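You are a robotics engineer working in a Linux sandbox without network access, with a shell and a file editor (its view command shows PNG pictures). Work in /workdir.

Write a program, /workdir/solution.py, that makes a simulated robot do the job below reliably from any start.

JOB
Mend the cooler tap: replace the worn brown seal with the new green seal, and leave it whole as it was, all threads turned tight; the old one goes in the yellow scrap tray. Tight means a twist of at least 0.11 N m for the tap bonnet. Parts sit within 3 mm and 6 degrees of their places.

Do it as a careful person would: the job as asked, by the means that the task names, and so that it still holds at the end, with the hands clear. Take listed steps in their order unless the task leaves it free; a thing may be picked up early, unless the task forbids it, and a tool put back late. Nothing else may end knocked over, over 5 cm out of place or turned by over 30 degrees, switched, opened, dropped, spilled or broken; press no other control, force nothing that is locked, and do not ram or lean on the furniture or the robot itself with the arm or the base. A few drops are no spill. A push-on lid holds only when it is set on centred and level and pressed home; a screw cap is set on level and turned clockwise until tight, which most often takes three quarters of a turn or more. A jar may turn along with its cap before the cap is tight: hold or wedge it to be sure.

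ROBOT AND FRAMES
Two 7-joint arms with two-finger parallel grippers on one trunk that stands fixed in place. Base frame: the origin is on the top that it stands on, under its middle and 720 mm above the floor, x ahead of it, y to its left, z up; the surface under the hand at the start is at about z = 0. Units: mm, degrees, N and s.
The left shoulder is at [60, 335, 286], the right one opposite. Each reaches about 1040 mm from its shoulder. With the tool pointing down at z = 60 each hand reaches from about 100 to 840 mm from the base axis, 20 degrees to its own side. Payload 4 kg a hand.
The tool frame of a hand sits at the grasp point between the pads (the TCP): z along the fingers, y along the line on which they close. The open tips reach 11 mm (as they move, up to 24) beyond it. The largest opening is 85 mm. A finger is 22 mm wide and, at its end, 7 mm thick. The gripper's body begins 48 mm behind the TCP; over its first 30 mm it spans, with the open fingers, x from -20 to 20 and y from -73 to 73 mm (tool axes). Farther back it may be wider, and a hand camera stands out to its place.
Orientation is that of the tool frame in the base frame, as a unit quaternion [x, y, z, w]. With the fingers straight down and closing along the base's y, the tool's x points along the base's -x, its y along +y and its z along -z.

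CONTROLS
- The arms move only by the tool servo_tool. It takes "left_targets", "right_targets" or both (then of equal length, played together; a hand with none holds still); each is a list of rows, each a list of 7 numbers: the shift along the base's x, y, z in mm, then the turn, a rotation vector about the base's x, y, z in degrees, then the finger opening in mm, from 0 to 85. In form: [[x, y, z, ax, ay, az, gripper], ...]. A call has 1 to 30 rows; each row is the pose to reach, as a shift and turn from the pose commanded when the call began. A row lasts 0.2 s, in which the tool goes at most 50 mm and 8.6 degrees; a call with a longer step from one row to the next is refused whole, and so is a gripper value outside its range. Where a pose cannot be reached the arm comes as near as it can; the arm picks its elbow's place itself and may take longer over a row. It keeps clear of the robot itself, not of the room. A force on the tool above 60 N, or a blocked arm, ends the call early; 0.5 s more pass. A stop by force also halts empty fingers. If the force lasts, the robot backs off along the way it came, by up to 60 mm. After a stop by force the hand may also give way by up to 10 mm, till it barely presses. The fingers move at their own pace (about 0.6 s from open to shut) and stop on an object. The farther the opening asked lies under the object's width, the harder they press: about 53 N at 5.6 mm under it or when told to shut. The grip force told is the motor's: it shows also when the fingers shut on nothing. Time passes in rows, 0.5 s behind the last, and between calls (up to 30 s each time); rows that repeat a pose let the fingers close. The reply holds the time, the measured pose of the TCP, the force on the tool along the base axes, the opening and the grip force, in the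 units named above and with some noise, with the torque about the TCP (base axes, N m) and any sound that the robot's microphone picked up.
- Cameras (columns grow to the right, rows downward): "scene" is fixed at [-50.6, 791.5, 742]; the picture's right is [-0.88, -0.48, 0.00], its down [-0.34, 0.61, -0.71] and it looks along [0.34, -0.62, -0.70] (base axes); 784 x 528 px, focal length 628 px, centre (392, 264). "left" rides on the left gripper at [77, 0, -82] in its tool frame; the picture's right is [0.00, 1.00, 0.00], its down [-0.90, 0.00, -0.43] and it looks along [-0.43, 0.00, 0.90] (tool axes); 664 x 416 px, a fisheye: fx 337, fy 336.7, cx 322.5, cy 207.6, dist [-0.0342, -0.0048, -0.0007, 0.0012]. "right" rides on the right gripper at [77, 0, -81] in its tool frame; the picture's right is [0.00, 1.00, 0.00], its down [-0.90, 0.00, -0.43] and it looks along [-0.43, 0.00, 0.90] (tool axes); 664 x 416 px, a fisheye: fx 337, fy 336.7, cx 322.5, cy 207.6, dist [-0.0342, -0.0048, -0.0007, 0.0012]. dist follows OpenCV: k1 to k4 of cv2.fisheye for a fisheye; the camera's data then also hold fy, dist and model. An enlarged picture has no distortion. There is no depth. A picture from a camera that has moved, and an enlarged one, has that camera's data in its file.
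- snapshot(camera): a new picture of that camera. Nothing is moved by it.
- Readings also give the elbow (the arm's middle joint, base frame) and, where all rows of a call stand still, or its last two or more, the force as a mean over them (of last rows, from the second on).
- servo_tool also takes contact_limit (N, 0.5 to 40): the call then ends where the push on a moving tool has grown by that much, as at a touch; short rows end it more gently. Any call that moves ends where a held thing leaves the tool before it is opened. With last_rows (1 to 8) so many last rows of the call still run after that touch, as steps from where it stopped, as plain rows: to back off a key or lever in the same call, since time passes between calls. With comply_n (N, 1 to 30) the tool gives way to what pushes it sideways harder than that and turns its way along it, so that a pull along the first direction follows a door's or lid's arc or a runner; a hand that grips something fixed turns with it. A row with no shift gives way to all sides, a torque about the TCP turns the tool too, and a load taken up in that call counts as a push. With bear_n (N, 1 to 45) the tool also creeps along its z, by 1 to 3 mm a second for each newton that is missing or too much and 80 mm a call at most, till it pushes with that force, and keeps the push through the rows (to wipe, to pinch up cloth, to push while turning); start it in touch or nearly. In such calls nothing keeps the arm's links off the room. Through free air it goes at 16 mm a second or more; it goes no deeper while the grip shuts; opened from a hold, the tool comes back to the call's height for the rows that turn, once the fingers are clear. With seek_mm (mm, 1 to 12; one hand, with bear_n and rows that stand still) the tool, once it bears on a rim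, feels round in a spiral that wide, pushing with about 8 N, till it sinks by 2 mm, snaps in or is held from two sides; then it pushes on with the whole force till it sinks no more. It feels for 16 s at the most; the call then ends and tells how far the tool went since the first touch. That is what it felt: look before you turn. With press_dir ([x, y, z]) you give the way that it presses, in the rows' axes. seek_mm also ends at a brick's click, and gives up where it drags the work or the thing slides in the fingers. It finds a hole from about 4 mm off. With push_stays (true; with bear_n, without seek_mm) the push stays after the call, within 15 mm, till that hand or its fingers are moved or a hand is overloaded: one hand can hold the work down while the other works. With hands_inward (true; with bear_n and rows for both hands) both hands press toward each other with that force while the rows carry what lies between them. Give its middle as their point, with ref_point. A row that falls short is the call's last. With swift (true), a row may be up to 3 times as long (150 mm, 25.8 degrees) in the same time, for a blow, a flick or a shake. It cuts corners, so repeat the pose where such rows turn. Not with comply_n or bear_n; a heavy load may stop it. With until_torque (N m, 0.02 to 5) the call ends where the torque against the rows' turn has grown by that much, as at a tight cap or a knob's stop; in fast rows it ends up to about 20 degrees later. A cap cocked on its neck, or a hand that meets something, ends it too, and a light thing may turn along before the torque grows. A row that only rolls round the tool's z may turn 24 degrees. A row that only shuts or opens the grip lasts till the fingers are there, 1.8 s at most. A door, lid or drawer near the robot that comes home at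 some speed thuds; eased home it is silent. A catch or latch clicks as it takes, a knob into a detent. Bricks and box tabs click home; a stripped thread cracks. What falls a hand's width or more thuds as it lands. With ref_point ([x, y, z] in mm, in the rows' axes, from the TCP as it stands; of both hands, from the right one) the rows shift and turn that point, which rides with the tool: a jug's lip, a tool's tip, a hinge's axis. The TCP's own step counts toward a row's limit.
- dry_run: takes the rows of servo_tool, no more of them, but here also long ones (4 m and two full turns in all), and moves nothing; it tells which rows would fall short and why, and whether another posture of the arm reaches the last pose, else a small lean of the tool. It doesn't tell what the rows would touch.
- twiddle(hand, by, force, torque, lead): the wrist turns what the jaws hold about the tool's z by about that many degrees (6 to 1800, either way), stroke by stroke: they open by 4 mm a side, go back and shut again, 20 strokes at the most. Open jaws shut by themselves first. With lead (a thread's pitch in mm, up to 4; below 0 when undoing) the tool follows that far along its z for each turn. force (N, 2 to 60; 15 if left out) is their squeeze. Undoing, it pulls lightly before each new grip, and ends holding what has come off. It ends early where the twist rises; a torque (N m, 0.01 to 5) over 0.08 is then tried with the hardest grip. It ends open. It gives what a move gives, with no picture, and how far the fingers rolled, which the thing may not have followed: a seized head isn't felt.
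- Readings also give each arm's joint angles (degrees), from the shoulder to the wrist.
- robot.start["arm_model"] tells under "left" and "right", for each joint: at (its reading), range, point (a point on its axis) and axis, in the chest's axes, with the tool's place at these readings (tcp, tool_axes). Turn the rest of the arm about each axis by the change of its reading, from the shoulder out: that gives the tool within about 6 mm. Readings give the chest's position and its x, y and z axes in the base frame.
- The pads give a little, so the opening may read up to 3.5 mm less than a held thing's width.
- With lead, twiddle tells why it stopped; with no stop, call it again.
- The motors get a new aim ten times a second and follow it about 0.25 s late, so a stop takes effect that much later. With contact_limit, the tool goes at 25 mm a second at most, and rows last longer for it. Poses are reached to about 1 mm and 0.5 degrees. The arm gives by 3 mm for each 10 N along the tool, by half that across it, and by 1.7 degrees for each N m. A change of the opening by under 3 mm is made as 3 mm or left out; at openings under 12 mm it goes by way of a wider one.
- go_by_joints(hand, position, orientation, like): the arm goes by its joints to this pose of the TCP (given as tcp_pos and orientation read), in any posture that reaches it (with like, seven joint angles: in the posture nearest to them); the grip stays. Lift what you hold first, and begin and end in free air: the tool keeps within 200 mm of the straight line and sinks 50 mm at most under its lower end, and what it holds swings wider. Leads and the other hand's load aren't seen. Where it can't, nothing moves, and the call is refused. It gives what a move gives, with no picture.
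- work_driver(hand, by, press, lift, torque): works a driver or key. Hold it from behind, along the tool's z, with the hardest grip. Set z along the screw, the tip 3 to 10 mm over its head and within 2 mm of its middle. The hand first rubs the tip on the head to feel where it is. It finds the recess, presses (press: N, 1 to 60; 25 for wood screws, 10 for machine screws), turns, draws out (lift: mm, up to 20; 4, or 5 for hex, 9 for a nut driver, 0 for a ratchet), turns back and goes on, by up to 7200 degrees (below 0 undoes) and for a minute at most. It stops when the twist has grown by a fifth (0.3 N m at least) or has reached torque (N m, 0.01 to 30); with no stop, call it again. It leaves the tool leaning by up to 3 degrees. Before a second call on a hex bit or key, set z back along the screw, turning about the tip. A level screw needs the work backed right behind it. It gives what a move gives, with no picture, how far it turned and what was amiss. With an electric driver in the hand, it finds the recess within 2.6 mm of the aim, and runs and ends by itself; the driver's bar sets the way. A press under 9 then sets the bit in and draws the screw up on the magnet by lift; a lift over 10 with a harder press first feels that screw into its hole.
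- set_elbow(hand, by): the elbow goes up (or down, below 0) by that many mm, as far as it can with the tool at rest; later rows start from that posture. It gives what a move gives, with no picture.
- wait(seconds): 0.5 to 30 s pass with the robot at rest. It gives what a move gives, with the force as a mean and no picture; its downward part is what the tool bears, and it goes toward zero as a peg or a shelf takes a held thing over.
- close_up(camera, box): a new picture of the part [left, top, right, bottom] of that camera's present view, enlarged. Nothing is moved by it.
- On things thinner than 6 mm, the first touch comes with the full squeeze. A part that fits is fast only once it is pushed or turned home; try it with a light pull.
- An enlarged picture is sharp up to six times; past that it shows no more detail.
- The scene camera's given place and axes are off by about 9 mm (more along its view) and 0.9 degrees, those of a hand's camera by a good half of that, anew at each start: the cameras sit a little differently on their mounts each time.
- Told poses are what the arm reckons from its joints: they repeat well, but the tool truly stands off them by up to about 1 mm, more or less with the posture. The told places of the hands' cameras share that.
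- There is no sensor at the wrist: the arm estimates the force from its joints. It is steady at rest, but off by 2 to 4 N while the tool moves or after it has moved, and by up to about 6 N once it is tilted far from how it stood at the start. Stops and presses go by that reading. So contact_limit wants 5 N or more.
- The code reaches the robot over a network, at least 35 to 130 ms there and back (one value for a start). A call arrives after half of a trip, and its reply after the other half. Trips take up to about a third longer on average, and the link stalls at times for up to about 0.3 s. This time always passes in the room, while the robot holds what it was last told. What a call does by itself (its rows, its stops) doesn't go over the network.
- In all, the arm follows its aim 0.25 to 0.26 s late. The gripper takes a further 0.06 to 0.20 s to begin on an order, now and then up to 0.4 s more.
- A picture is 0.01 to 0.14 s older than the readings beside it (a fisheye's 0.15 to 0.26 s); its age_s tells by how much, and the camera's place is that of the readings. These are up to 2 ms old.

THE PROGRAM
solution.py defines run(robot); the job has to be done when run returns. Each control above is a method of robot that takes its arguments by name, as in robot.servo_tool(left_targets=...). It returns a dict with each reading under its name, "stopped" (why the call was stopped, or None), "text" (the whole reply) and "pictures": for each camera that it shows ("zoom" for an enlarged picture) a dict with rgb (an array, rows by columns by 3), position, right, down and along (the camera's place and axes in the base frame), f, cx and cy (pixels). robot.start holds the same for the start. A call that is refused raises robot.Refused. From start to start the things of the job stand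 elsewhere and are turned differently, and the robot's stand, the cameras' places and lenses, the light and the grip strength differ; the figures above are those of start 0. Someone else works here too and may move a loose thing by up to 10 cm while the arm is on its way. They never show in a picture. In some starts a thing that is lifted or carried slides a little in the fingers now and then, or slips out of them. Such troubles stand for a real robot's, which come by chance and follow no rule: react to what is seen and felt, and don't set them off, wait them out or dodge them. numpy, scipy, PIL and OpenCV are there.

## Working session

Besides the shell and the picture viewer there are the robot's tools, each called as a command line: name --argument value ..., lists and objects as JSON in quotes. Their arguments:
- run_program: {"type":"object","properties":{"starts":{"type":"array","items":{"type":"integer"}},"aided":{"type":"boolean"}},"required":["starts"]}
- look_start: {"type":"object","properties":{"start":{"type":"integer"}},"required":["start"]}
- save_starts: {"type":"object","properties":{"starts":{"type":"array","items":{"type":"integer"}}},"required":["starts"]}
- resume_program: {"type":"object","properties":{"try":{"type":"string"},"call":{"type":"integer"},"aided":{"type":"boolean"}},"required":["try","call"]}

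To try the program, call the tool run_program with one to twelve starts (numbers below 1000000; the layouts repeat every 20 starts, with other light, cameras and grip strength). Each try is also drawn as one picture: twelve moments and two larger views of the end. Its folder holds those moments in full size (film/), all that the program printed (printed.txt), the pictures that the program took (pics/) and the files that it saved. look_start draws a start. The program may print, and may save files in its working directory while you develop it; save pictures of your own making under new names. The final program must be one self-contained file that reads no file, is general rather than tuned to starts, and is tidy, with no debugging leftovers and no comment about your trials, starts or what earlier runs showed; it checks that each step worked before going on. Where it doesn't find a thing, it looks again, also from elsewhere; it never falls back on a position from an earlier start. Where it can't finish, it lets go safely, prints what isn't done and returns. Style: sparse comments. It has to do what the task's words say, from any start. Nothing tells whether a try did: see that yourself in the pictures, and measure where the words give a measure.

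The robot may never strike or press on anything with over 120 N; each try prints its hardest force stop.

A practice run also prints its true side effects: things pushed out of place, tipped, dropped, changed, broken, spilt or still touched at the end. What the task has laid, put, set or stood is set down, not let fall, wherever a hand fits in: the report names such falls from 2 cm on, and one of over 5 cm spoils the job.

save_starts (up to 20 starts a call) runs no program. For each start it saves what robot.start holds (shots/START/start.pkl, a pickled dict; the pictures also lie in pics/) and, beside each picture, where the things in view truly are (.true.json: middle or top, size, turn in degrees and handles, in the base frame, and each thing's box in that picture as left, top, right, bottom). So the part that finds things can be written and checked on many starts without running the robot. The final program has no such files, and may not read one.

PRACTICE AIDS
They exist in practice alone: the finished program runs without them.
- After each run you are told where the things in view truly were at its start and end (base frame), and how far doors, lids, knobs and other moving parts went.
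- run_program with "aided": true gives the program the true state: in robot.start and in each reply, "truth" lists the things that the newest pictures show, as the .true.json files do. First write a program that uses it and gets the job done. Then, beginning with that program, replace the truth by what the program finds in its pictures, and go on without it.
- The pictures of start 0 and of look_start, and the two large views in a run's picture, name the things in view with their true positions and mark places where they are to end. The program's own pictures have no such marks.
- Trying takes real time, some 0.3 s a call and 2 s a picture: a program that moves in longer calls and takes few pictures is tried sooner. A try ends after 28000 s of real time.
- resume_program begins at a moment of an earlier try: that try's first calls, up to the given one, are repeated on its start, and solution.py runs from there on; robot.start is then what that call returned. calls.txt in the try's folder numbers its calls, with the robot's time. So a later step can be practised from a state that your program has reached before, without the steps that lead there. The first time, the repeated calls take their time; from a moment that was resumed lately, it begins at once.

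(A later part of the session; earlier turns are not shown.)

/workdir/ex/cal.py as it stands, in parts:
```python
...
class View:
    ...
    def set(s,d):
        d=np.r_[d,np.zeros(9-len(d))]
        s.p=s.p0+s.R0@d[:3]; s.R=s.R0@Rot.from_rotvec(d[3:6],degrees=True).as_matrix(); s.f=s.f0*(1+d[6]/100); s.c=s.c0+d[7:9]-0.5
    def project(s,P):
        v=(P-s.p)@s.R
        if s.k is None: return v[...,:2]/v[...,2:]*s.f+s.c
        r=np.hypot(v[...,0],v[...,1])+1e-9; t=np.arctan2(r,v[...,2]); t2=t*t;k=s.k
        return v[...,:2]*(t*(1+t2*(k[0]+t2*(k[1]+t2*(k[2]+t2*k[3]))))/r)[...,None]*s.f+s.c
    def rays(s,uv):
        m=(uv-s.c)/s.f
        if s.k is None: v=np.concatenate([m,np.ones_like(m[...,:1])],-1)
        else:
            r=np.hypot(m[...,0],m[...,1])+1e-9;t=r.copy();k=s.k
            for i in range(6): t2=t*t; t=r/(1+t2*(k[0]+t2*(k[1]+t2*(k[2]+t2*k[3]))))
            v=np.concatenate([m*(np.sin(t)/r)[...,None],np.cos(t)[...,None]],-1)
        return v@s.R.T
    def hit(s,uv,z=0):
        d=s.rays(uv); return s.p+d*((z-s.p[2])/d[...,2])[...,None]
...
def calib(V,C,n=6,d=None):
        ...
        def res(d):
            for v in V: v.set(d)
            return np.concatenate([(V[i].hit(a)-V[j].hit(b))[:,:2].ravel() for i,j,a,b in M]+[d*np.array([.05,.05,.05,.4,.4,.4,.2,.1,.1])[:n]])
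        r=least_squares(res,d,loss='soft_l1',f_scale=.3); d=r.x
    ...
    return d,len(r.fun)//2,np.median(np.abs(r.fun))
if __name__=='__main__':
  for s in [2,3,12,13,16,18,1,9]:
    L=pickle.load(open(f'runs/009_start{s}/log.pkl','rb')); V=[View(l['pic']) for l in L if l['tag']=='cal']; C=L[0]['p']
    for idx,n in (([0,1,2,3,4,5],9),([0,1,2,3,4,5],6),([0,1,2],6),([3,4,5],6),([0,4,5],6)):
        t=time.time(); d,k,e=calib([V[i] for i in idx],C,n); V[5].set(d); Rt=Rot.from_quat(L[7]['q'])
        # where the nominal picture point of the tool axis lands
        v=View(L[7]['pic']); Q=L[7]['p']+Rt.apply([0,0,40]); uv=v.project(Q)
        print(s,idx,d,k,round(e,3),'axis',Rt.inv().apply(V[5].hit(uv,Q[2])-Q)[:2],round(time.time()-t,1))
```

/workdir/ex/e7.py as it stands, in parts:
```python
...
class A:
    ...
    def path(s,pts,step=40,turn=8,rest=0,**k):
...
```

```bash
cd /workdir; for s in 13 7 14 10; do echo == $s; grep -vE "^(left_|right_|chest|time|\[\]| *$)" runs/010_start$s/printed.txt | cut -c1-250; done
```

```text
== 13
start t 0.0 [366.6, -277.1, 351.3] err [0. 0. 0.] F [0.0, 0.0, 0.0] Tz 0.0 w 85.1 0.1 j [114 -28  72 100  26  89 136]  
left joints allow a turn about the tool's z of: [0.0, -350.0]
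the left upper arm leant on something, up to 60 N
hardest press of base, trunk or arm so far: 57 N
stops so far: 1
stopped in row 10 (left hand): the arm was blocked (upper arm on something outside); the commanded pose is now the measured one
go_by_joints t 10.2 [353.8, -58.7, 330.0] err [-12.8 218.4 -21.3] F [-0.2, 0.0, 0.8] Tz 0.22 w 85.1 0.1 j [  0  22 -61  87  20  83  70]  
  took 6.699999999999999 ['the left upper arm leant on something, up to 18 N', 'hardest press of base, trunk or arm so far: 57 N', 'stops so far: 1']
cal t 12.0 [354.9, -112.3, 200.5] err [-0.2 -0.6  0.5] F [0.3, 0.5, -0.9] Tz 0.36 w 85.1 0.1 j [ -6  25 -57 109  25  59  70]  
["right joints allow a turn about the tool's z of: [280.0, -150.0]", 'the left upper arm leant on something, up to 18 N', 'hardest press of base, trunk or arm so far: 57 N', 'stops so far: 1']
cal t 13.3 [300.6, -53.1, 199.9] err [-0.2 -0.1 -0.1] F [1.3, 1.5, -1.2] Tz 0.22 w 85.1 0.1 j [  8  25 -56 109  24  59  58]  
["right joints allow a turn about the tool's z of: [260.0, -170.0]", 'the left upper arm leant on something, up to 18 N', 'hardest press of base, trunk or arm so far: 57 N', 'stops so far: 1']
cal t 15.9 [350.0, -61.8, 199.8] err [ 0.   0.2 -0.2] F [-1.5, 0.6, 1.1] Tz 0.15 w 85.1 0.0 j [ 14  24 -39 104  17  58  13]  
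["right joints allow a turn about the tool's z of: [210.0, -210.0]", 'the left upper arm leant on something, up to 16 N', 'hardest press of base, trunk or arm so far: 57 N', 'stops so far: 1']
cal t 19.9 [350.0, -61.8, 199.6] err [ 0.   0.2 -0.4] F [-1.1, 0.7, 0.8] Tz 0.31 w 85.1 0.2 j [ -3  37 -71 104  38  68 112]  
["right joints allow a turn about the tool's z of: [330.0, -90.0]", 'the left upper arm leant on something, up to 16 N', 'hardest press of base, trunk or arm so far: 57 N', 'stops so far: 1']
cal t 22.5 [350.0, -61.9, 140.1] err [0.  0.1 0.1] F [-0.1, -2.2, 1.5] Tz 0.14 w 85.1 0.1 j [  8  34 -51 109  33  52  58]  
["right joints allow a turn about the tool's z of: [330.0, -150.0]", 'the left upper arm leant on something, up to 13 N', 'hardest press of base, trunk or arm so far: 57 N', 'stops so far: 1']
cal t 24.0 [305.4, -103.0, 139.7] err [-0.5 -0.3 -0.3] F [0.9, 0.7, 0.6] Tz 0.11 w 85.1 0.1 j [  3  28 -54 120  30  47  58]  
["right joints allow a turn about the tool's z of: [350.0, -170.0]", 'the left upper arm leant on something, up to 15 N', 'hardest press of base, trunk or arm so far: 57 N', 'stops so far: 1']
cal t 27.4 [350.1, -61.9, 139.9] err [ 0.1  0.1 -0.1] F [-0.6, -0.4, 1.0] Tz 0.45 w 85.1 0.0 j [ -2  47 -73 109  50  65 131]  
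["right joints allow a turn about the tool's z of: [360.0, -60.0]", 'the left upper arm leant on something, up to 16 N', 'hardest press of base, trunk or arm so far: 57 N', 'stops so far: 1']
cal t 33.1 [349.8, -61.6, 139.9] err [-0.2  0.4 -0.1] F [-0.6, 0.3, 1.3] Tz 0.33 w 85.1 0.1 j [ 23  27 -26 110  16  47 -15]  
["right joints allow a turn about the tool's z of: [240.0, -240.0]", 'the left upper arm leant on something, up to 14 N', 'hardest press of base, trunk or arm so far: 57 N', 'stops so far: 1']
set_elbow t 34.5 [349.8, -61.7, 139.8] err [-0.2  0.3 -0.2] F [0.7, 1.0, 1.1] Tz 0.35 w 85.1 0.1 j [ 32  25 -14 110   8  46  -8]  
  took 1.3999999999999986 ['right hand out of reach, approached as far as the arm can: row 1', 'the left upper arm leant on something, up to 13 N', 'hardest press of base, trunk or arm so far: 57 N', 'stops so far: 1']
set_elbow t 35.3 [349.8, -61.6, 139.8] err [-0.2  0.4 -0.2] F [0.8, 1.0, 1.2] Tz 0.35 w 85.1 0.0 j [ 32  25 -14 110   8  46  -8]  
  took 0.7999999999999972 ['right hand out of reach, approached as far as the arm can: row 1', 'the left upper arm leant on something, up to 12 N', 'hardest press of base, trunk or arm so far: 57 N', 'stops so far: 1']
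over t 38.7 [350.0, -61.4, 139.7] err [ 0.   0.6 -0.3] F [-0.2, 0.2, 0.8] Tz 0.28 w 85.1 0.0 j [ 16  29 -37 110  23  48  68]  
set_elbow t 40.9 [349.7, -62.0, 139.7] err [-0.3  0.  -0.3] F [1.0, 0.3, 1.0] Tz 0.29 w 85.1 0.1 j [ 45  24   3 111  -2  45  92]  
  took 2.1999999999999957 ['right hand out of reach, approached as far as the arm can: row 1', 'the left upper arm leant on something, up to 13 N', 'hardest press of base, trunk or arm so far: 57 N', 'stops so far: 1']
over t 44.2 [350.2, -61.8, 140.4] err [0.2 0.2 0.4] F [0.8, 2.1, 0.2] Tz 0.27 w 85.1 0.0 j [ 27  26 -21 110  12  46 168]  
dict_keys(['stopped', 'text', 'taken', 'truth', 'pictures'])
== 7
start t 0.0 [543.4, -12.2, 289.6] err [0. 0. 0.] F [0.0, 0.0, 0.0] Tz 0.0 w 85.2 0.1 j [ 30  42 -12  49   8  90 140]  
right joints allow a turn about the tool's z of: [90.0, -290.0]
go_by_joints t 7.0 [161.4, -56.9, 329.5] err [-382.   -44.7   39.9] F [0.4, 0.1, 2.3] Tz 0.04 w 85.2 0.0 j [ 31  24 -67  87  22  84  68]  
  took 4.4 []
cal t 8.8 [175.7, -240.5, 223.2] err [-2.6 39.4 23.2] F [-0.8, 0.0, 1.5] Tz -0.15 w 85.2 0.1 j [ 57  50 -52  60  37  85  65]  
['left hand out of reach, approached as far as the arm can: row 6 (row 6: the arm would meet the other arm; short by 9.0 mm and 0.0 degrees)', "left joints allow a turn about the tool's z of: [120.0, 0.0]"]
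cal t 10.2 [252.8, -220.1, 223.2] err [-2.9 39.6 23.2] F [-1.8, -0.9, 1.9] Tz 0.11 w 85.2 0.0 j [ 49  51 -53  60  38  85  72]  
["left joints allow a turn about the tool's z of: [110.0, -280.0]"]
cal t 12.8 [221.5, -258.7, 222.8] err [-3.1 40.1 22.8] F [-0.4, 0.3, 0.3] Tz 0.17 w 85.2 0.1 j [ 54  57 -63  52  48  92 127]  
["left joints allow a turn about the tool's z of: [50.0, -330.0]"]
cal t 16.8 [222.0, -258.9, 223.2] err [-2.6 39.9 23.2] F [0.0, 0.0, 0.8] Tz -0.1 w 85.2 0.0 j [ 60  51 -40  52  30  85  15]  
["left joints allow a turn about the tool's z of: [170.0, -210.0]"]
cal t 19.5 [221.9, -259.1, 163.2] err [-2.7 39.7 23.2] F [0.4, 0.5, 2.1] Tz 0.05 w 85.2 0.1 j [ 55  57 -51  59  41  81  68]  
["left joints allow a turn about the tool's z of: [120.0, -280.0]"]
cal t 21.0 [206.1, -200.9, 162.8] err [-3.3 39.9 22.8] F [-0.9, -1.0, 1.7] Tz -0.11 w 85.2 0.1 j [ 49  51 -54  75  41  74  62]  
["left joints allow a turn about the tool's z of: [130.0, -290.0]"]
cal t 24.5 [221.8, -258.7, 163.5] err [-2.8 40.1 23.5] F [-1.1, 1.0, 1.3] Tz -0.11 w 85.2 0.0 j [ 61  52 -33  59  26  76 -14]  
["left joints allow a turn about the tool's z of: [200.0, -190.0]"]
cal t 30.2 [221.6, -258.8, 163.2] err [-3.  40.  23.2] F [0.1, -0.3, 0.5] Tz -0.03 w 85.2 0.0 j [ 52  62 -66  59  54  86 152]  
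["left joints allow a turn about the tool's z of: [20.0, -360.0]"]
set_elbow t 32.8 [221.4, -258.9, 163.4] err [-3.2 39.9 23.4] F [-0.5, -0.7, 0.2] Tz -0.14 w 85.2 0.1 j [ 67  49 -18  60  14  73 172]  
  took 2.599999999999998 ['left hand out of reach, approached as far as the arm can: row 1']
set_elbow t 33.6 [221.6, -258.8, 163.2] err [-3.  40.  23.2] F [-0.4, -0.8, 0.0] Tz -0.15 w 85.2 0.1 j [ 67  49 -18  60  14  73 172]  
  took 0.8000000000000043 ['left hand out of reach, approached as far as the arm can: row 1']
over t 37.0 [235.0, -310.7, 162.5] err [-3.  39.3 22.5] F [-0.8, 1.0, 2.0] Tz 0.02 w 85.2 0.0 j [75 57  1 40 -1 83 91]  
set_elbow t 38.0 [235.1, -310.7, 162.9] err [-2.9 39.3 22.9] F [-1.0, 1.0, 1.9] Tz 0.02 w 85.2 0.1 j [75 57  1 40 -1 83 91]  
  took 1.0 ['left hand out of reach, approached as far as the arm can: row 1']
over t 41.4 [235.3, -310.6, 162.7] err [-2.7 39.4 22.7] F [0.1, 1.0, 0.8] Tz -0.14 w 85.2 0.1 j [ 80  57  17  41 -14  83   7]  
dict_keys(['stopped', 'text', 'taken', 'truth', 'pictures'])
== 14
start t 0.0 [373.0, 51.8, 302.4] err [0. 0. 0.] F [0.0, 0.0, 0.0] Tz 0.0 w 85.1 0.1 j [ 52  26   3  74  -1  80 131]  
left joints allow a turn about the tool's z of: [290.0, -90.0]
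go_by_joints t 6.5 [168.8, 55.0, 329.6] err [-204.2    3.2   27.2] F [0.0, 0.8, -0.2] Tz 0.02 w 85.1 0.2 j [ 29  25 -67  87  23  84  67]  
  took 3.9 []
cal t 8.9 [266.4, 255.5, 199.3] err [-0.7 -0.3 -0.7] F [-0.7, 0.1, 0.5] Tz 0.07 w 85.1 0.1 j [ 53  56 -50  52  40  86  74]  
["right joints allow a turn about the tool's z of: [270.0, -110.0]"]
cal t 9.9 [206.3, 272.5, 199.8] err [16.2 -5.  -0.2] F [0.3, 0.0, 1.1] Tz 0.02 w 85.1 0.0 j [ 59  56 -51  52  40  86  68]  
['right hand out of reach, approached as far as the arm can: row 2 (row 2: the arm would meet the other arm; short by 18.0 mm and 0.0 degrees)', "right joints allow a turn about the tool's z of: [270.0, -110.0]"]
cal t 12.6 [253.7, 290.9, 199.8] err [17.  -4.6 -0.2] F [0.1, -0.1, 0.6] Tz 0.02 w 85.1 0.1 j [ 62  58 -38  41  32  89  19]  
["right joints allow a turn about the tool's z of: [210.0, -160.0]"]
cal t 16.7 [253.8, 290.7, 199.8] err [17.1 -4.8 -0.2] F [0.0, 0.6, 0.5] Tz 0.06 w 85.1 0.0 j [ 58  62 -57  41  48  93 133]  
["right joints allow a turn about the tool's z of: [330.0, -40.0]"]
cal t 19.4 [253.7, 290.8, 139.8] err [17.  -4.7 -0.2] F [1.4, 0.8, 0.9] Tz 0.1 w 85.1 0.0 j [ 58  62 -48  47  42  83  73]  
["right joints allow a turn about the tool's z of: [270.0, -110.0]"]
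cal t 20.9 [237.0, 232.7, 140.0] err [16.6 -5.1  0. ] F [0.7, 0.0, -0.1] Tz -0.01 w 85.1 0.1 j [ 51  55 -49  67  40  75  67]  
["right joints allow a turn about the tool's z of: [290.0, -120.0]"]
cal t 24.5 [254.0, 290.4, 139.9] err [17.3 -5.1 -0.1] F [0.8, 1.0, 1.1] Tz -0.06 w 85.1 0.1 j [ 55  66 -62  47  54  87 159]  
["right joints allow a turn about the tool's z of: [360.0, -20.0]"]
cal t 30.2 [253.7, 290.8, 140.2] err [17.  -4.7  0.2] F [-0.4, 1.0, 1.2] Tz -0.08 w 85.1 0.0 j [ 61  59 -34  48  29  79 -12]  
["right joints allow a turn about the tool's z of: [180.0, -200.0]"]
set_elbow t 31.8 [253.7, 290.9, 140.4] err [17.  -4.6  0.4] F [-0.2, 0.3, 0.9] Tz -0.02 w 85.1 0.0 j [ 66  56 -18  48  15  77  -5]  
  took 1.6000000000000014 ['right hand out of reach, approached as far as the arm can: row 1']
set_elbow t 33.0 [253.4, 290.7, 139.7] err [16.7 -4.8 -0.3] F [0.0, 0.0, 1.0] Tz -0.02 w 85.1 0.1 j [70 56 -7 49  6 76 -1]  
  took 1.1999999999999993 ['right hand out of reach, approached as far as the arm can: row 1']
over t 36.4 [255.1, 295.2, 139.8] err [17.1 -4.8 -0.2] F [-0.1, 0.3, 1.3] Tz 0.05 w 85.1 0.0 j [ 64  58 -24  47  21  78  82]  
set_elbow t 37.7 [254.9, 295.3, 139.8] err [16.9 -4.7 -0.2] F [0.7, -0.4, 0.5] Tz 0.06 w 85.1 0.1 j [ 67  57 -17  47  15  78  85]  
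  took 1.3000000000000043 ['right hand out of reach, approached as far as the arm can: row 1']
over t 41.0 [255.2, 295.3, 139.6] err [17.2 -4.7 -0.4] F [0.1, 0.0, 1.0] Tz 0.15 w 85.1 0.1 j [ 61  60 -34  46  30  80 168]  
dict_keys(['stopped', 'text', 'taken', 'truth', 'pictures'])
== 10
start t 0.0 [500.7, -560.7, 278.3] err [0. 0. 0.] F [0.0, 0.0, 0.0] Tz 0.0 w 85.1 0.1 j [  -5   30   38   77  -18   79 -137]  
left joints allow a turn about the tool's z of: [0.0, -350.0]
go_by_joints t 16.4 [407.6, -132.3, 329.7] err [-93.1 428.4  51.4] F [0.4, -1.1, -0.3] Tz -0.17 w 85.1 0.0 j [-14  24 -65  86  22  84  68]  
  took 10.999999999999998 []
cal t 18.6 [281.6, -249.5, 199.3] err [-0.2  0.1 -0.7] F [0.4, 1.6, 1.5] Tz 0.05 w 85.1 0.1 j [-62   4 -83 128   5  51  95]  
["right joints allow a turn about the tool's z of: [270.0, -180.0]"]
cal t 20.1 [241.5, -180.1, 199.6] err [-0.6  0.  -0.4] F [1.0, -0.3, 0.7] Tz -0.13 w 85.1 0.0 j [ -66   -1 -100  129   -2   51   86]  
["right joints allow a turn about the tool's z of: [360.0, -90.0]"]
cal t 22.7 [288.1, -199.9, 199.7] err [ 0.1  0.1 -0.3] F [1.1, -0.1, 0.8] Tz -0.11 w 85.1 0.0 j [-81 -18 -91 125 -22  56  61]  
["right joints allow a turn about the tool's z of: [300.0, -130.0]"]
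cal t 26.8 [288.2, -200.2, 199.7] err [ 0.2 -0.2 -0.3] F [0.5, -0.2, 0.6] Tz -0.12 w 85.1 0.1 j [ -98   -6 -119  125   -7   52  163]  
["right joints allow a turn about the tool's z of: [360.0, -10.0]"]
cal t 29.4 [287.9, -199.9, 139.8] err [-0.1  0.1 -0.2] F [0.4, -0.7, 1.1] Tz -0.01 w 85.1 0.0 j [-101  -20 -113  132  -28   44  127]  
["right joints allow a turn about the tool's z of: [360.0, -70.0]"]
cal t 30.9 [235.8, -229.9, 139.1] err [-0.1 -0.2 -0.9] F [0.4, -1.2, 0.6] Tz -0.04 w 85.1 0.0 j [ -87  -12 -102  141  -19   38  119]  
["right joints allow a turn about the tool's z of: [350.0, -70.0]"]
cal t 34.2 [281.5, -203.9, 139.9] err [-6.5 -3.9 -0.1] F [-0.3, -1.0, 0.7] Tz -0.13 w 85.1 0.0 j [-151   -9 -175  134   -1   37  175]  
['right hand out of reach, approached as far as the arm can: row 11 (row 11: joint 3, 7 at its end (1 is at the shoulder); short by 3.0 mm and 4.0 degrees)', "right joints allow a turn about the tool's z of: [360.0, 0.0]"]
cal t 39.9 [281.5, -203.8, 140.1] err [-6.5 -3.8  0.1] F [0.0, 0.0, 0.7] Tz -0.2 w 85.1 0.0 j [-107  -15 -122  133  -21   41   18]  
["right joints allow a turn about the tool's z of: [260.0, -170.0]"]
set_elbow t 41.3 [281.4, -203.4, 140.0] err [-6.6 -3.4  0. ] F [-0.2, 0.0, 1.6] Tz -0.1 w 85.1 0.1 j [-117  -12 -135  133  -15   39   11]  
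  took 1.3999999999999986 ['right hand out of reach, approached as far as the arm can: row 1']
set_elbow t 43.2 [281.3, -203.5, 140.1] err [-6.7 -3.5  0.1] F [0.7, 0.0, 0.9] Tz -0.1 w 85.1 0.0 j [-145   -9 -167  134   -4   37   -1]  
  took 1.9000000000000057 ['right hand out of reach, approached as far as the arm can: row 1']
over t 46.6 [281.8, -203.1, 140.4] err [-6.2 -3.1  0.4] F [-0.8, -0.7, 0.4] Tz -0.15 w 85.1 0.1 j [-130  -10 -151  133   -8   38   94]  
set_elbow t 47.6 [281.7, -203.1, 140.3] err [-6.3 -3.1  0.3] F [-0.8, -0.8, 0.4] Tz -0.15 w 85.1 0.0 j [-130  -11 -151  133   -8   38   94]  
  took 1.0 ['right hand out of reach, approached as far as the arm can: row 1']
over t 51.1 [281.0, -203.2, 139.7] err [-7.  -3.2 -0.3] F [1.5, 0.5, 0.0] Tz -0.06 w 85.1 0.1 j [-151   -9 -175  134   -1   37  176]  
dict_keys(['stopped', 'text', 'taken', 'truth', 'pictures'])
```

```bash
cd /workdir
python3 - <<'E'
s=open('ex/cal.py').read()
s=s.replace("(V[i].hit(a)-V[j].hit(b))[:,:2].ravel() for i,j,a,b in M]+[d*np.array([.05,.05,.05,.4,.4,.4,.2,.1,.1])[:n]]","(V[j].project(V[i].hit(a))-b).ravel() for i,j,a,b in M]+[(V[i].project(V[j].hit(b))-a).ravel() for i,j,a,b in M]+[d*np.array([.1,.1,.1,1,1,1,.2,.1,.1])[:n]]")
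s=s[:s.index("if __name__")]+'''
if __name__=='__main__':
  for s in [13,16,7,10,14,5,9,19]:
    L=[l for l in pickle.load(open(f'runs/010_start{s}/log.pkl','rb')) if l['tag']=='cal']; V=[View(l['pic']) for l in L]; C=L[2]['p']
    for idx,n in ((range(8),9),(range(8),7),(range(8),6),([0,1,2,3],6),([0,1,6,7],6),([0,1,4,6,7],6)):
        t=time.time(); d,k,e=calib([V[i] for i in idx],C,n); V[4].set(d); Rt=Rot.from_quat(L[4]['q'])
        v=View(L[4]['pic']); Q=L[4]['p']+Rt.apply([0,0,40]); uv=v.project(Q)
        print(s,list(idx)[2:],d,k,round(e,3),'axis',Rt.inv().apply(V[4].hit(uv,Q[2])-Q)[:2])
'''
open('ex/cal.py','w').write(s)
E
python3 ex/cal.py 2>&1 | cut -c1-150
```

```text
13 [2, 3, 4, 5, 6, 7] [-2.59 -4.4   9.56  0.15  0.03 -0.04  0.29  1.23 -0.  ] 4648 0.258 axis [ 6.91 -2.98]
13 [2, 3, 4, 5, 6, 7] [-2.67 -4.41  9.5   0.15 -0.18 -0.04  0.32] 4647 0.261 axis [ 6.91 -3.06]
13 [2, 3, 4, 5, 6, 7] [-2.65 -4.39 10.53  0.16 -0.18 -0.04] 4635 0.266 axis [ 6.99 -3.05]
13 [2, 3] [-2.47 -4.3  10.15  0.14 -0.18 -0.1 ] 1111 0.191 axis [ 6.8  -2.84]
13 [6, 7] [-2.46 -4.81 10.56  0.08 -0.23 -0.06] 975 0.249 axis [ 7.29 -2.96]
13 [4, 6, 7] [-2.43 -4.51 10.3   0.13 -0.22 -0.14] 1711 0.259 axis [ 7.02 -2.89]
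16 [2, 3, 4, 5, 6, 7] [ 2.25 -0.39  8.97 -0.42  0.25  0.19  0.    2.42 -0.74] 4088 0.203 axis [0.18 1.8 ]
16 [2, 3, 4, 5, 6, 7] [ 2.09 -0.23  8.77 -0.52 -0.16  0.19  0.07] 4079 0.224 axis [0.04 1.65]
16 [2, 3, 4, 5, 6, 7] [ 2.09 -0.23  9.   -0.52 -0.16  0.19] 4081 0.223 axis [0.06 1.65]
16 [2, 3] [ 1.97  0.05  8.24 -0.51 -0.1   0.01] 921 0.139 axis [-0.35  1.74]
16 [6, 7] [ 2.32 -0.28  8.74 -0.55 -0.18  0.07] 895 0.198 axis [0.01 1.88]
16 [4, 6, 7] [ 2.17 -0.3   8.57 -0.55 -0.17  0.14] 1607 0.226 axis [0.01 1.73]
7 [2, 3, 4, 5, 6, 7] [-2.36  1.92  7.77  0.38  0.44 -0.71  0.61  1.05 -0.54] 5630 0.299 axis [-0.25 -1.57]
7 [2, 3, 4, 5, 6, 7] [-2.4   1.96  7.66  0.29  0.26 -0.71  0.65] 5623 0.299 axis [-0.3 -1.6]
7 [2, 3, 4, 5, 6, 7] [-2.26  1.84  9.62  0.27  0.23 -0.7 ] 5681 0.296 axis [-0.08 -1.54]
7 [2, 3] [-2.67  1.28 12.28  0.27  0.47 -1.38] 1449 0.479 axis [ 0.96 -1.26]
7 [6, 7] [-3.82  3.28 10.15  0.62  0.75 -1.47] 1115 0.303 axis [-0.7  -1.69]
7 [4, 6, 7] [-4.54  3.36 10.51  0.63  0.86 -1.3 ] 1921 0.365 axis [-0.71 -2.22]
10 [2, 3, 4, 5, 6, 7] [-3.41  3.    3.03 -0.06 -0.15  0.27 -0.14  0.88  0.99] 1492 0.25 axis [-2.78 -4.22]
10 [2, 3, 4, 5, 6, 7] [-3.44  2.8   3.16  0.08 -0.3   0.29 -0.17] 1491 0.25 axis [-2.62 -4.26]
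10 [2, 3, 4, 5, 6, 7] [-3.39  2.8   2.63  0.08 -0.31  0.28] 1493 0.251 axis [-2.66 -4.23]
10 [2, 3] [-2.4   3.15  1.93  0.1  -0.46  0.22] 405 0.208 axis [-3.1  -3.62]
10 [6, 7] [-3.37  2.67  1.99  0.02 -0.3   0.16] 303 0.234 axis [-2.79 -4.15]
10 [4, 6, 7] [-3.57  2.45  2.33 -0.   -0.27  0.21] 447 0.241 axis [-2.54 -4.3 ]
14 [2, 3, 4, 5, 6, 7] [ -2.09   2.56 -16.31  -0.43   1.16   0.13   0.02   2.76  -0.21] 2632 0.314 axis [-6.84 -0.18]
14 [2, 3, 4, 5, 6, 7] [ -2.32   2.64 -16.7   -0.45   0.71   0.1    0.15] 2609 0.324 axis [-6.92 -0.33]
14 [2, 3, 4, 5, 6, 7] [ -2.26   2.6  -16.18  -0.46   0.7    0.11] 2633 0.325 axis [-6.85 -0.31]
14 [2, 3] [ -2.27   4.27 -22.72  -0.4    0.68   0.15] 721 0.561 axis [-9.58 -0.29]
14 [6, 7] [ -3.11   3.23 -21.1   -0.52   0.83   0.03] 445 0.509 axis [-8.54 -0.68]
14 [4, 6, 7] [ -2.12   2.16 -19.29  -0.64   0.65   0.11] 859 0.496 axis [-7.42 -0.26]
5 [2, 3, 4, 5, 6, 7] [-5.93 -2.02  9.12  0.14  0.17 -0.33 -0.33  0.72 -0.13] 3604 0.265 axis [ 3.89 -5.76]
5 [2, 3, 4, 5, 6, 7] [-5.99 -1.98  9.05  0.13  0.06 -0.34 -0.31] 3613 0.266 axis [ 3.86 -5.8 ]
5 [2, 3, 4, 5, 6, 7] [-5.95 -1.98  8.08  0.12  0.05 -0.32] 3587 0.267 axis [ 3.78 -5.79]
5 [2, 3] [-6.15 -2.07  8.25  0.1   0.16 -0.65] 833 0.183 axis [ 3.85 -5.64]
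5 [6, 7] [-6.19 -2.25  8.96  0.07  0.16 -0.64] 697 0.226 axis [ 4.08 -5.67]
5 [4, 6, 7] [-6.57 -2.36  8.79  0.06  0.22 -0.55] 1231 0.256 axis [ 4.14 -5.95]
9 [2, 3, 4, 5, 6, 7] [ 2.98  1.17  4.33 -0.08  0.95  0.38  0.02  1.45 -0.29] 3998 0.233 axis [-1.14  4.62]
9 [2, 3, 4, 5, 6, 7] [ 2.82  1.27  4.25 -0.12  0.72  0.38  0.04] 4011 0.233 axis [-1.22  4.5 ]
9 [2, 3, 4, 5, 6, 7] [ 2.82  1.27  4.39 -0.12  0.72  0.38] 4011 0.232 axis [-1.21  4.5 ]
9 [2, 3] [ 3.1   1.77  3.23 -0.09  0.71  0.34] 967 0.178 axis [-1.87  4.78]
9 [6, 7] [ 3.08  0.88  3.84 -0.2   0.66  0.33] 775 0.215 axis [-1.06  4.64]
9 [4, 6, 7] [ 2.84  1.07  3.66 -0.17  0.71  0.32] 1393 0.208 axis [-1.23  4.51]
19 [2, 3, 4, 5, 6, 7] [ 2.11 -0.07 -2.79  0.34 -0.35  0.11 -0.06  1.12 -0.61] 4116 0.186 axis [0.4  0.72]
19 [2, 3, 4, 5, 6, 7] [ 1.99  0.06 -2.96  0.25 -0.52  0.11  0.  ] 4115 0.185 axis [0.29 0.63]
19 [2, 3, 4, 5, 6, 7] [ 1.99  0.06 -2.96  0.25 -0.52  0.11] 4115 0.184 axis [0.29 0.63]
19 [2, 3] [ 1.8  -0.05 -3.32  0.21 -0.44 -0.07] 971 0.153 axis [0.25 0.71]
19 [6, 7] [ 2.11 -0.06 -3.27  0.23 -0.53 -0.  ] 805 0.2 axis [0.31 0.75]
19 [4, 6, 7] [ 2.06 -0.06 -3.14  0.24 -0.53  0.02] 1429 0.181 axis [0.35 0.71]
```

```bash
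cd /workdir; cat > ex/chk.py <<'E'
import sys; sys.path.insert(0,'ex')
from cal import *
from PIL import Image
W=Image.new('RGB',(1500,1000))
for k,s in enumerate([13,16,14,5,9,19]):
    LL=pickle.load(open(f'runs/010_start{s}/log.pkl','rb'))
    L=[l for l in LL if l['tag']=='cal']; V=[View(l['pic']) for l in L]; C=L[2]['p']
    d,n,e=calib(V,C,6)
    # zoom against fisheye
    out=[]
    for i in (4,6,8,10):
        f,z=View(LL[i]['pic']),View(LL[i+1]['pic']); z.p=f.p; z.R=f.R
        g=np.dstack(np.meshgrid(np.arange(664.),np.arange(664.))); uv=f.project(z.p+z.rays(g)*100).astype(np.float32)
        a=cv2.remap(f.rgb.mean(2).astype(np.float32),uv[...,0],uv[...,1],cv2.INTER_CUBIC); b=cv2.GaussianBlur(z.rgb.mean(2).astype(np.float32),(0,0),1.5)
        _,M=cv2.findTransformECC(a,b,np.eye(2,3,dtype=np.float32),cv2.MOTION_AFFINE)
        out.append([*((M@[332,332,1]-332)/z.f[0]*337),(M[0,0]-1)*100,(M[1,1]-1)*100])
    print(s,d,np.mean(out,0),np.std(out,0))
    l=LL[[7,9,11][k%3]]; v=View(l['pic']); v.set(d); im=cv2.resize(v.rgb,None,fx=2,fy=2,interpolation=cv2.INTER_CUBIC)
    T=np.array([*l['truth']['tap bonnet']['centre'][:2],0]); t=np.linspace(0,6.283,60); Rt=Rot.from_quat(l['q'])
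    def dots(P,c):
        for u in v.project(np.array(P)): cv2.circle(im,tuple(int(round(x)) for x in (u*2+.5)),2,c,-1)
    for r,z in((10,106.5),(18.7,86.5),(19.3,52.3)): dots(T+np.c_[r*np.cos(t),r*np.sin(t),0*t+z],(255,0,0))
    for sy in(-1,1): dots(l['p']+Rt.apply([[11,sy*42.6,z] for z in np.linspace(11,-26,12)]+[[x,sy*42.6,11] for x in np.linspace(-11,11,8)]),(255,255,0))
    W.paste(Image.fromarray(im).resize((500,500),Image.LANCZOS),(k%3*500,k//3*500))
W.save('m0.png')
E
python3 ex/chk.py
```

```text
13 [-2.65 -4.39 10.53  0.16 -0.18 -0.04] [ 0.21  0.21 -0.21 -0.09] [0.24 0.15 0.1  0.07]
16 [ 2.09 -0.23  9.   -0.52 -0.16  0.19] [ 0.17  0.16 -0.17 -0.13] [0.19 0.12 0.07 0.08]
14 [ -2.26   2.6  -16.18  -0.46   0.7    0.11] [ 0.01  0.34 -0.19 -0.16] [0.25 0.1  0.1  0.13]
5 [-5.95 -1.98  8.08  0.12  0.05 -0.32] [ 0.36  0.23 -0.1   0.07] [0.16 0.12 0.03 0.12]
9 [ 2.82  1.27  4.39 -0.12  0.72  0.38] [ 0.1   0.21 -0.27  0.  ] [0.29 0.23 0.32 0.16]
19 [ 1.99  0.06 -2.96  0.25 -0.52  0.11] [ 0.18  0.65 -0.04  0.63] [0.12 0.78 0.18 0.82]
```

View /workdir/m0.png

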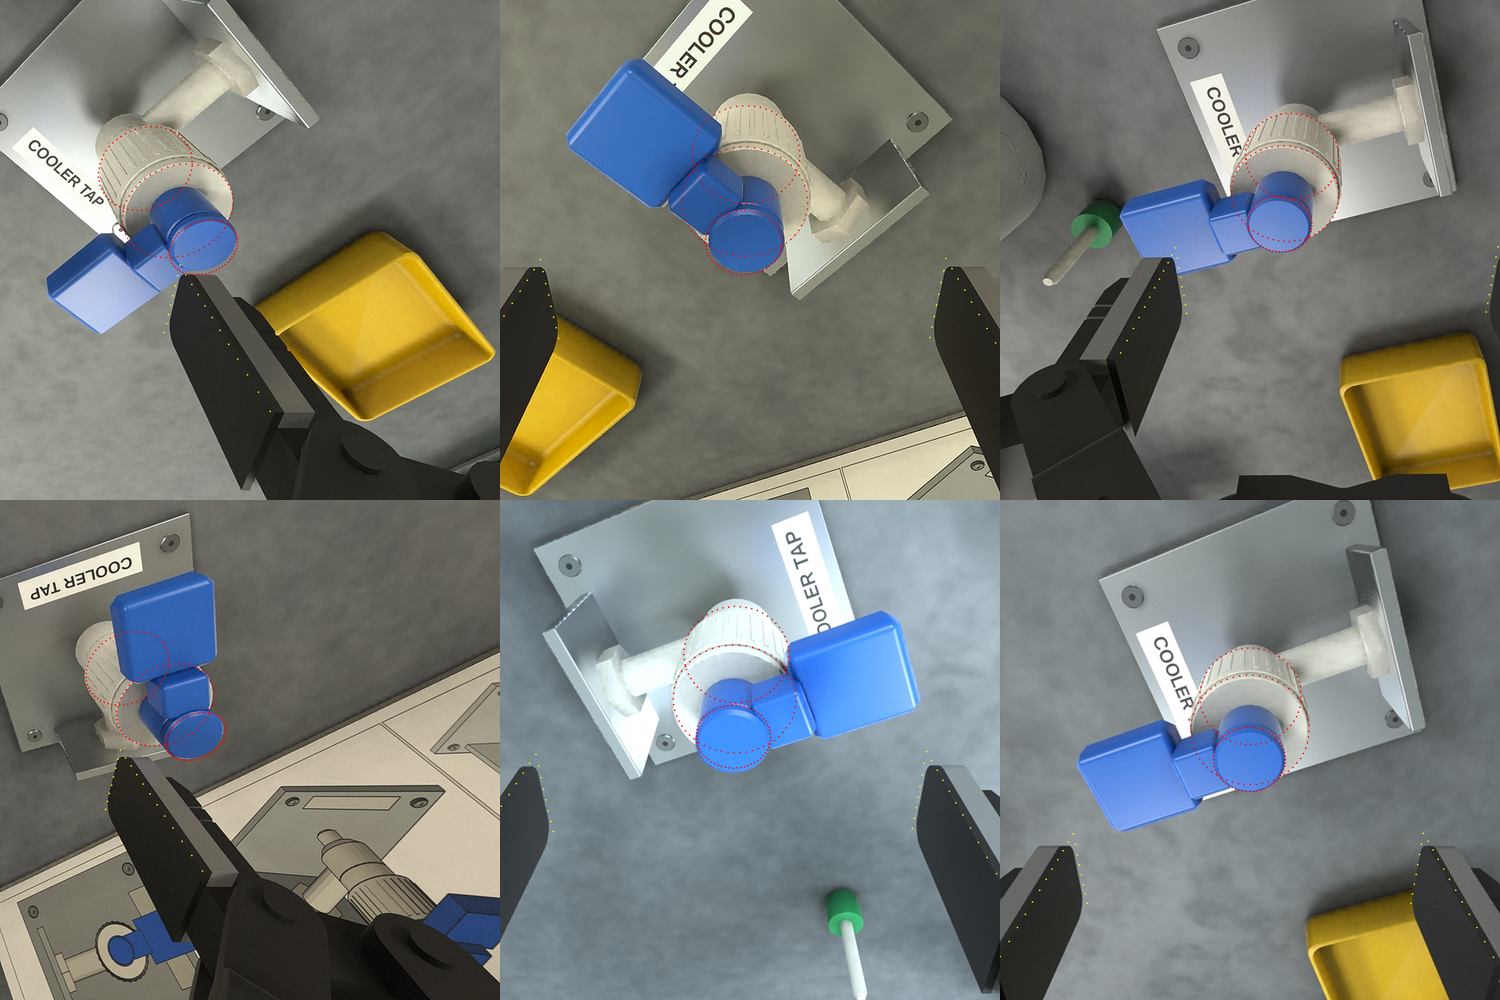

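```bash
cd /workdir; ls; ls ex runs shots/0; nproc; free -g; python3 -c "import cv2, scipy, numpy; print(cv2.__version__, scipy.__version__, numpy.__version__)"
```

```text
ex
m0.png
m1.png
mont.py
pics
runs
shots
solution.py
start0
summ.py
ex:
cal.py
chk.py
e1.py
e2.py
e3.py
e4.py
e5.py
e6.py
e7.py
e8.py
lib.py
lib2.py

runs:
002_start11
002_start4
003_start11
004_start11
005_start11
006_start11
007_start11
008_start11
009_start1
009_start12
009_start13
009_start16
009_start18
009_start2
009_start3
009_start9
010_start10
010_start13
010_start14
010_start16
010_start19
010_start5
010_start7
010_start9

shots/0:
pics
start.pkl
2
               total        used        free      shared  buff/cache   available
Mem:               3           0           3           0           0           3
Swap:              0           0           0
4.12.0 1.16.1 2.3.5
```

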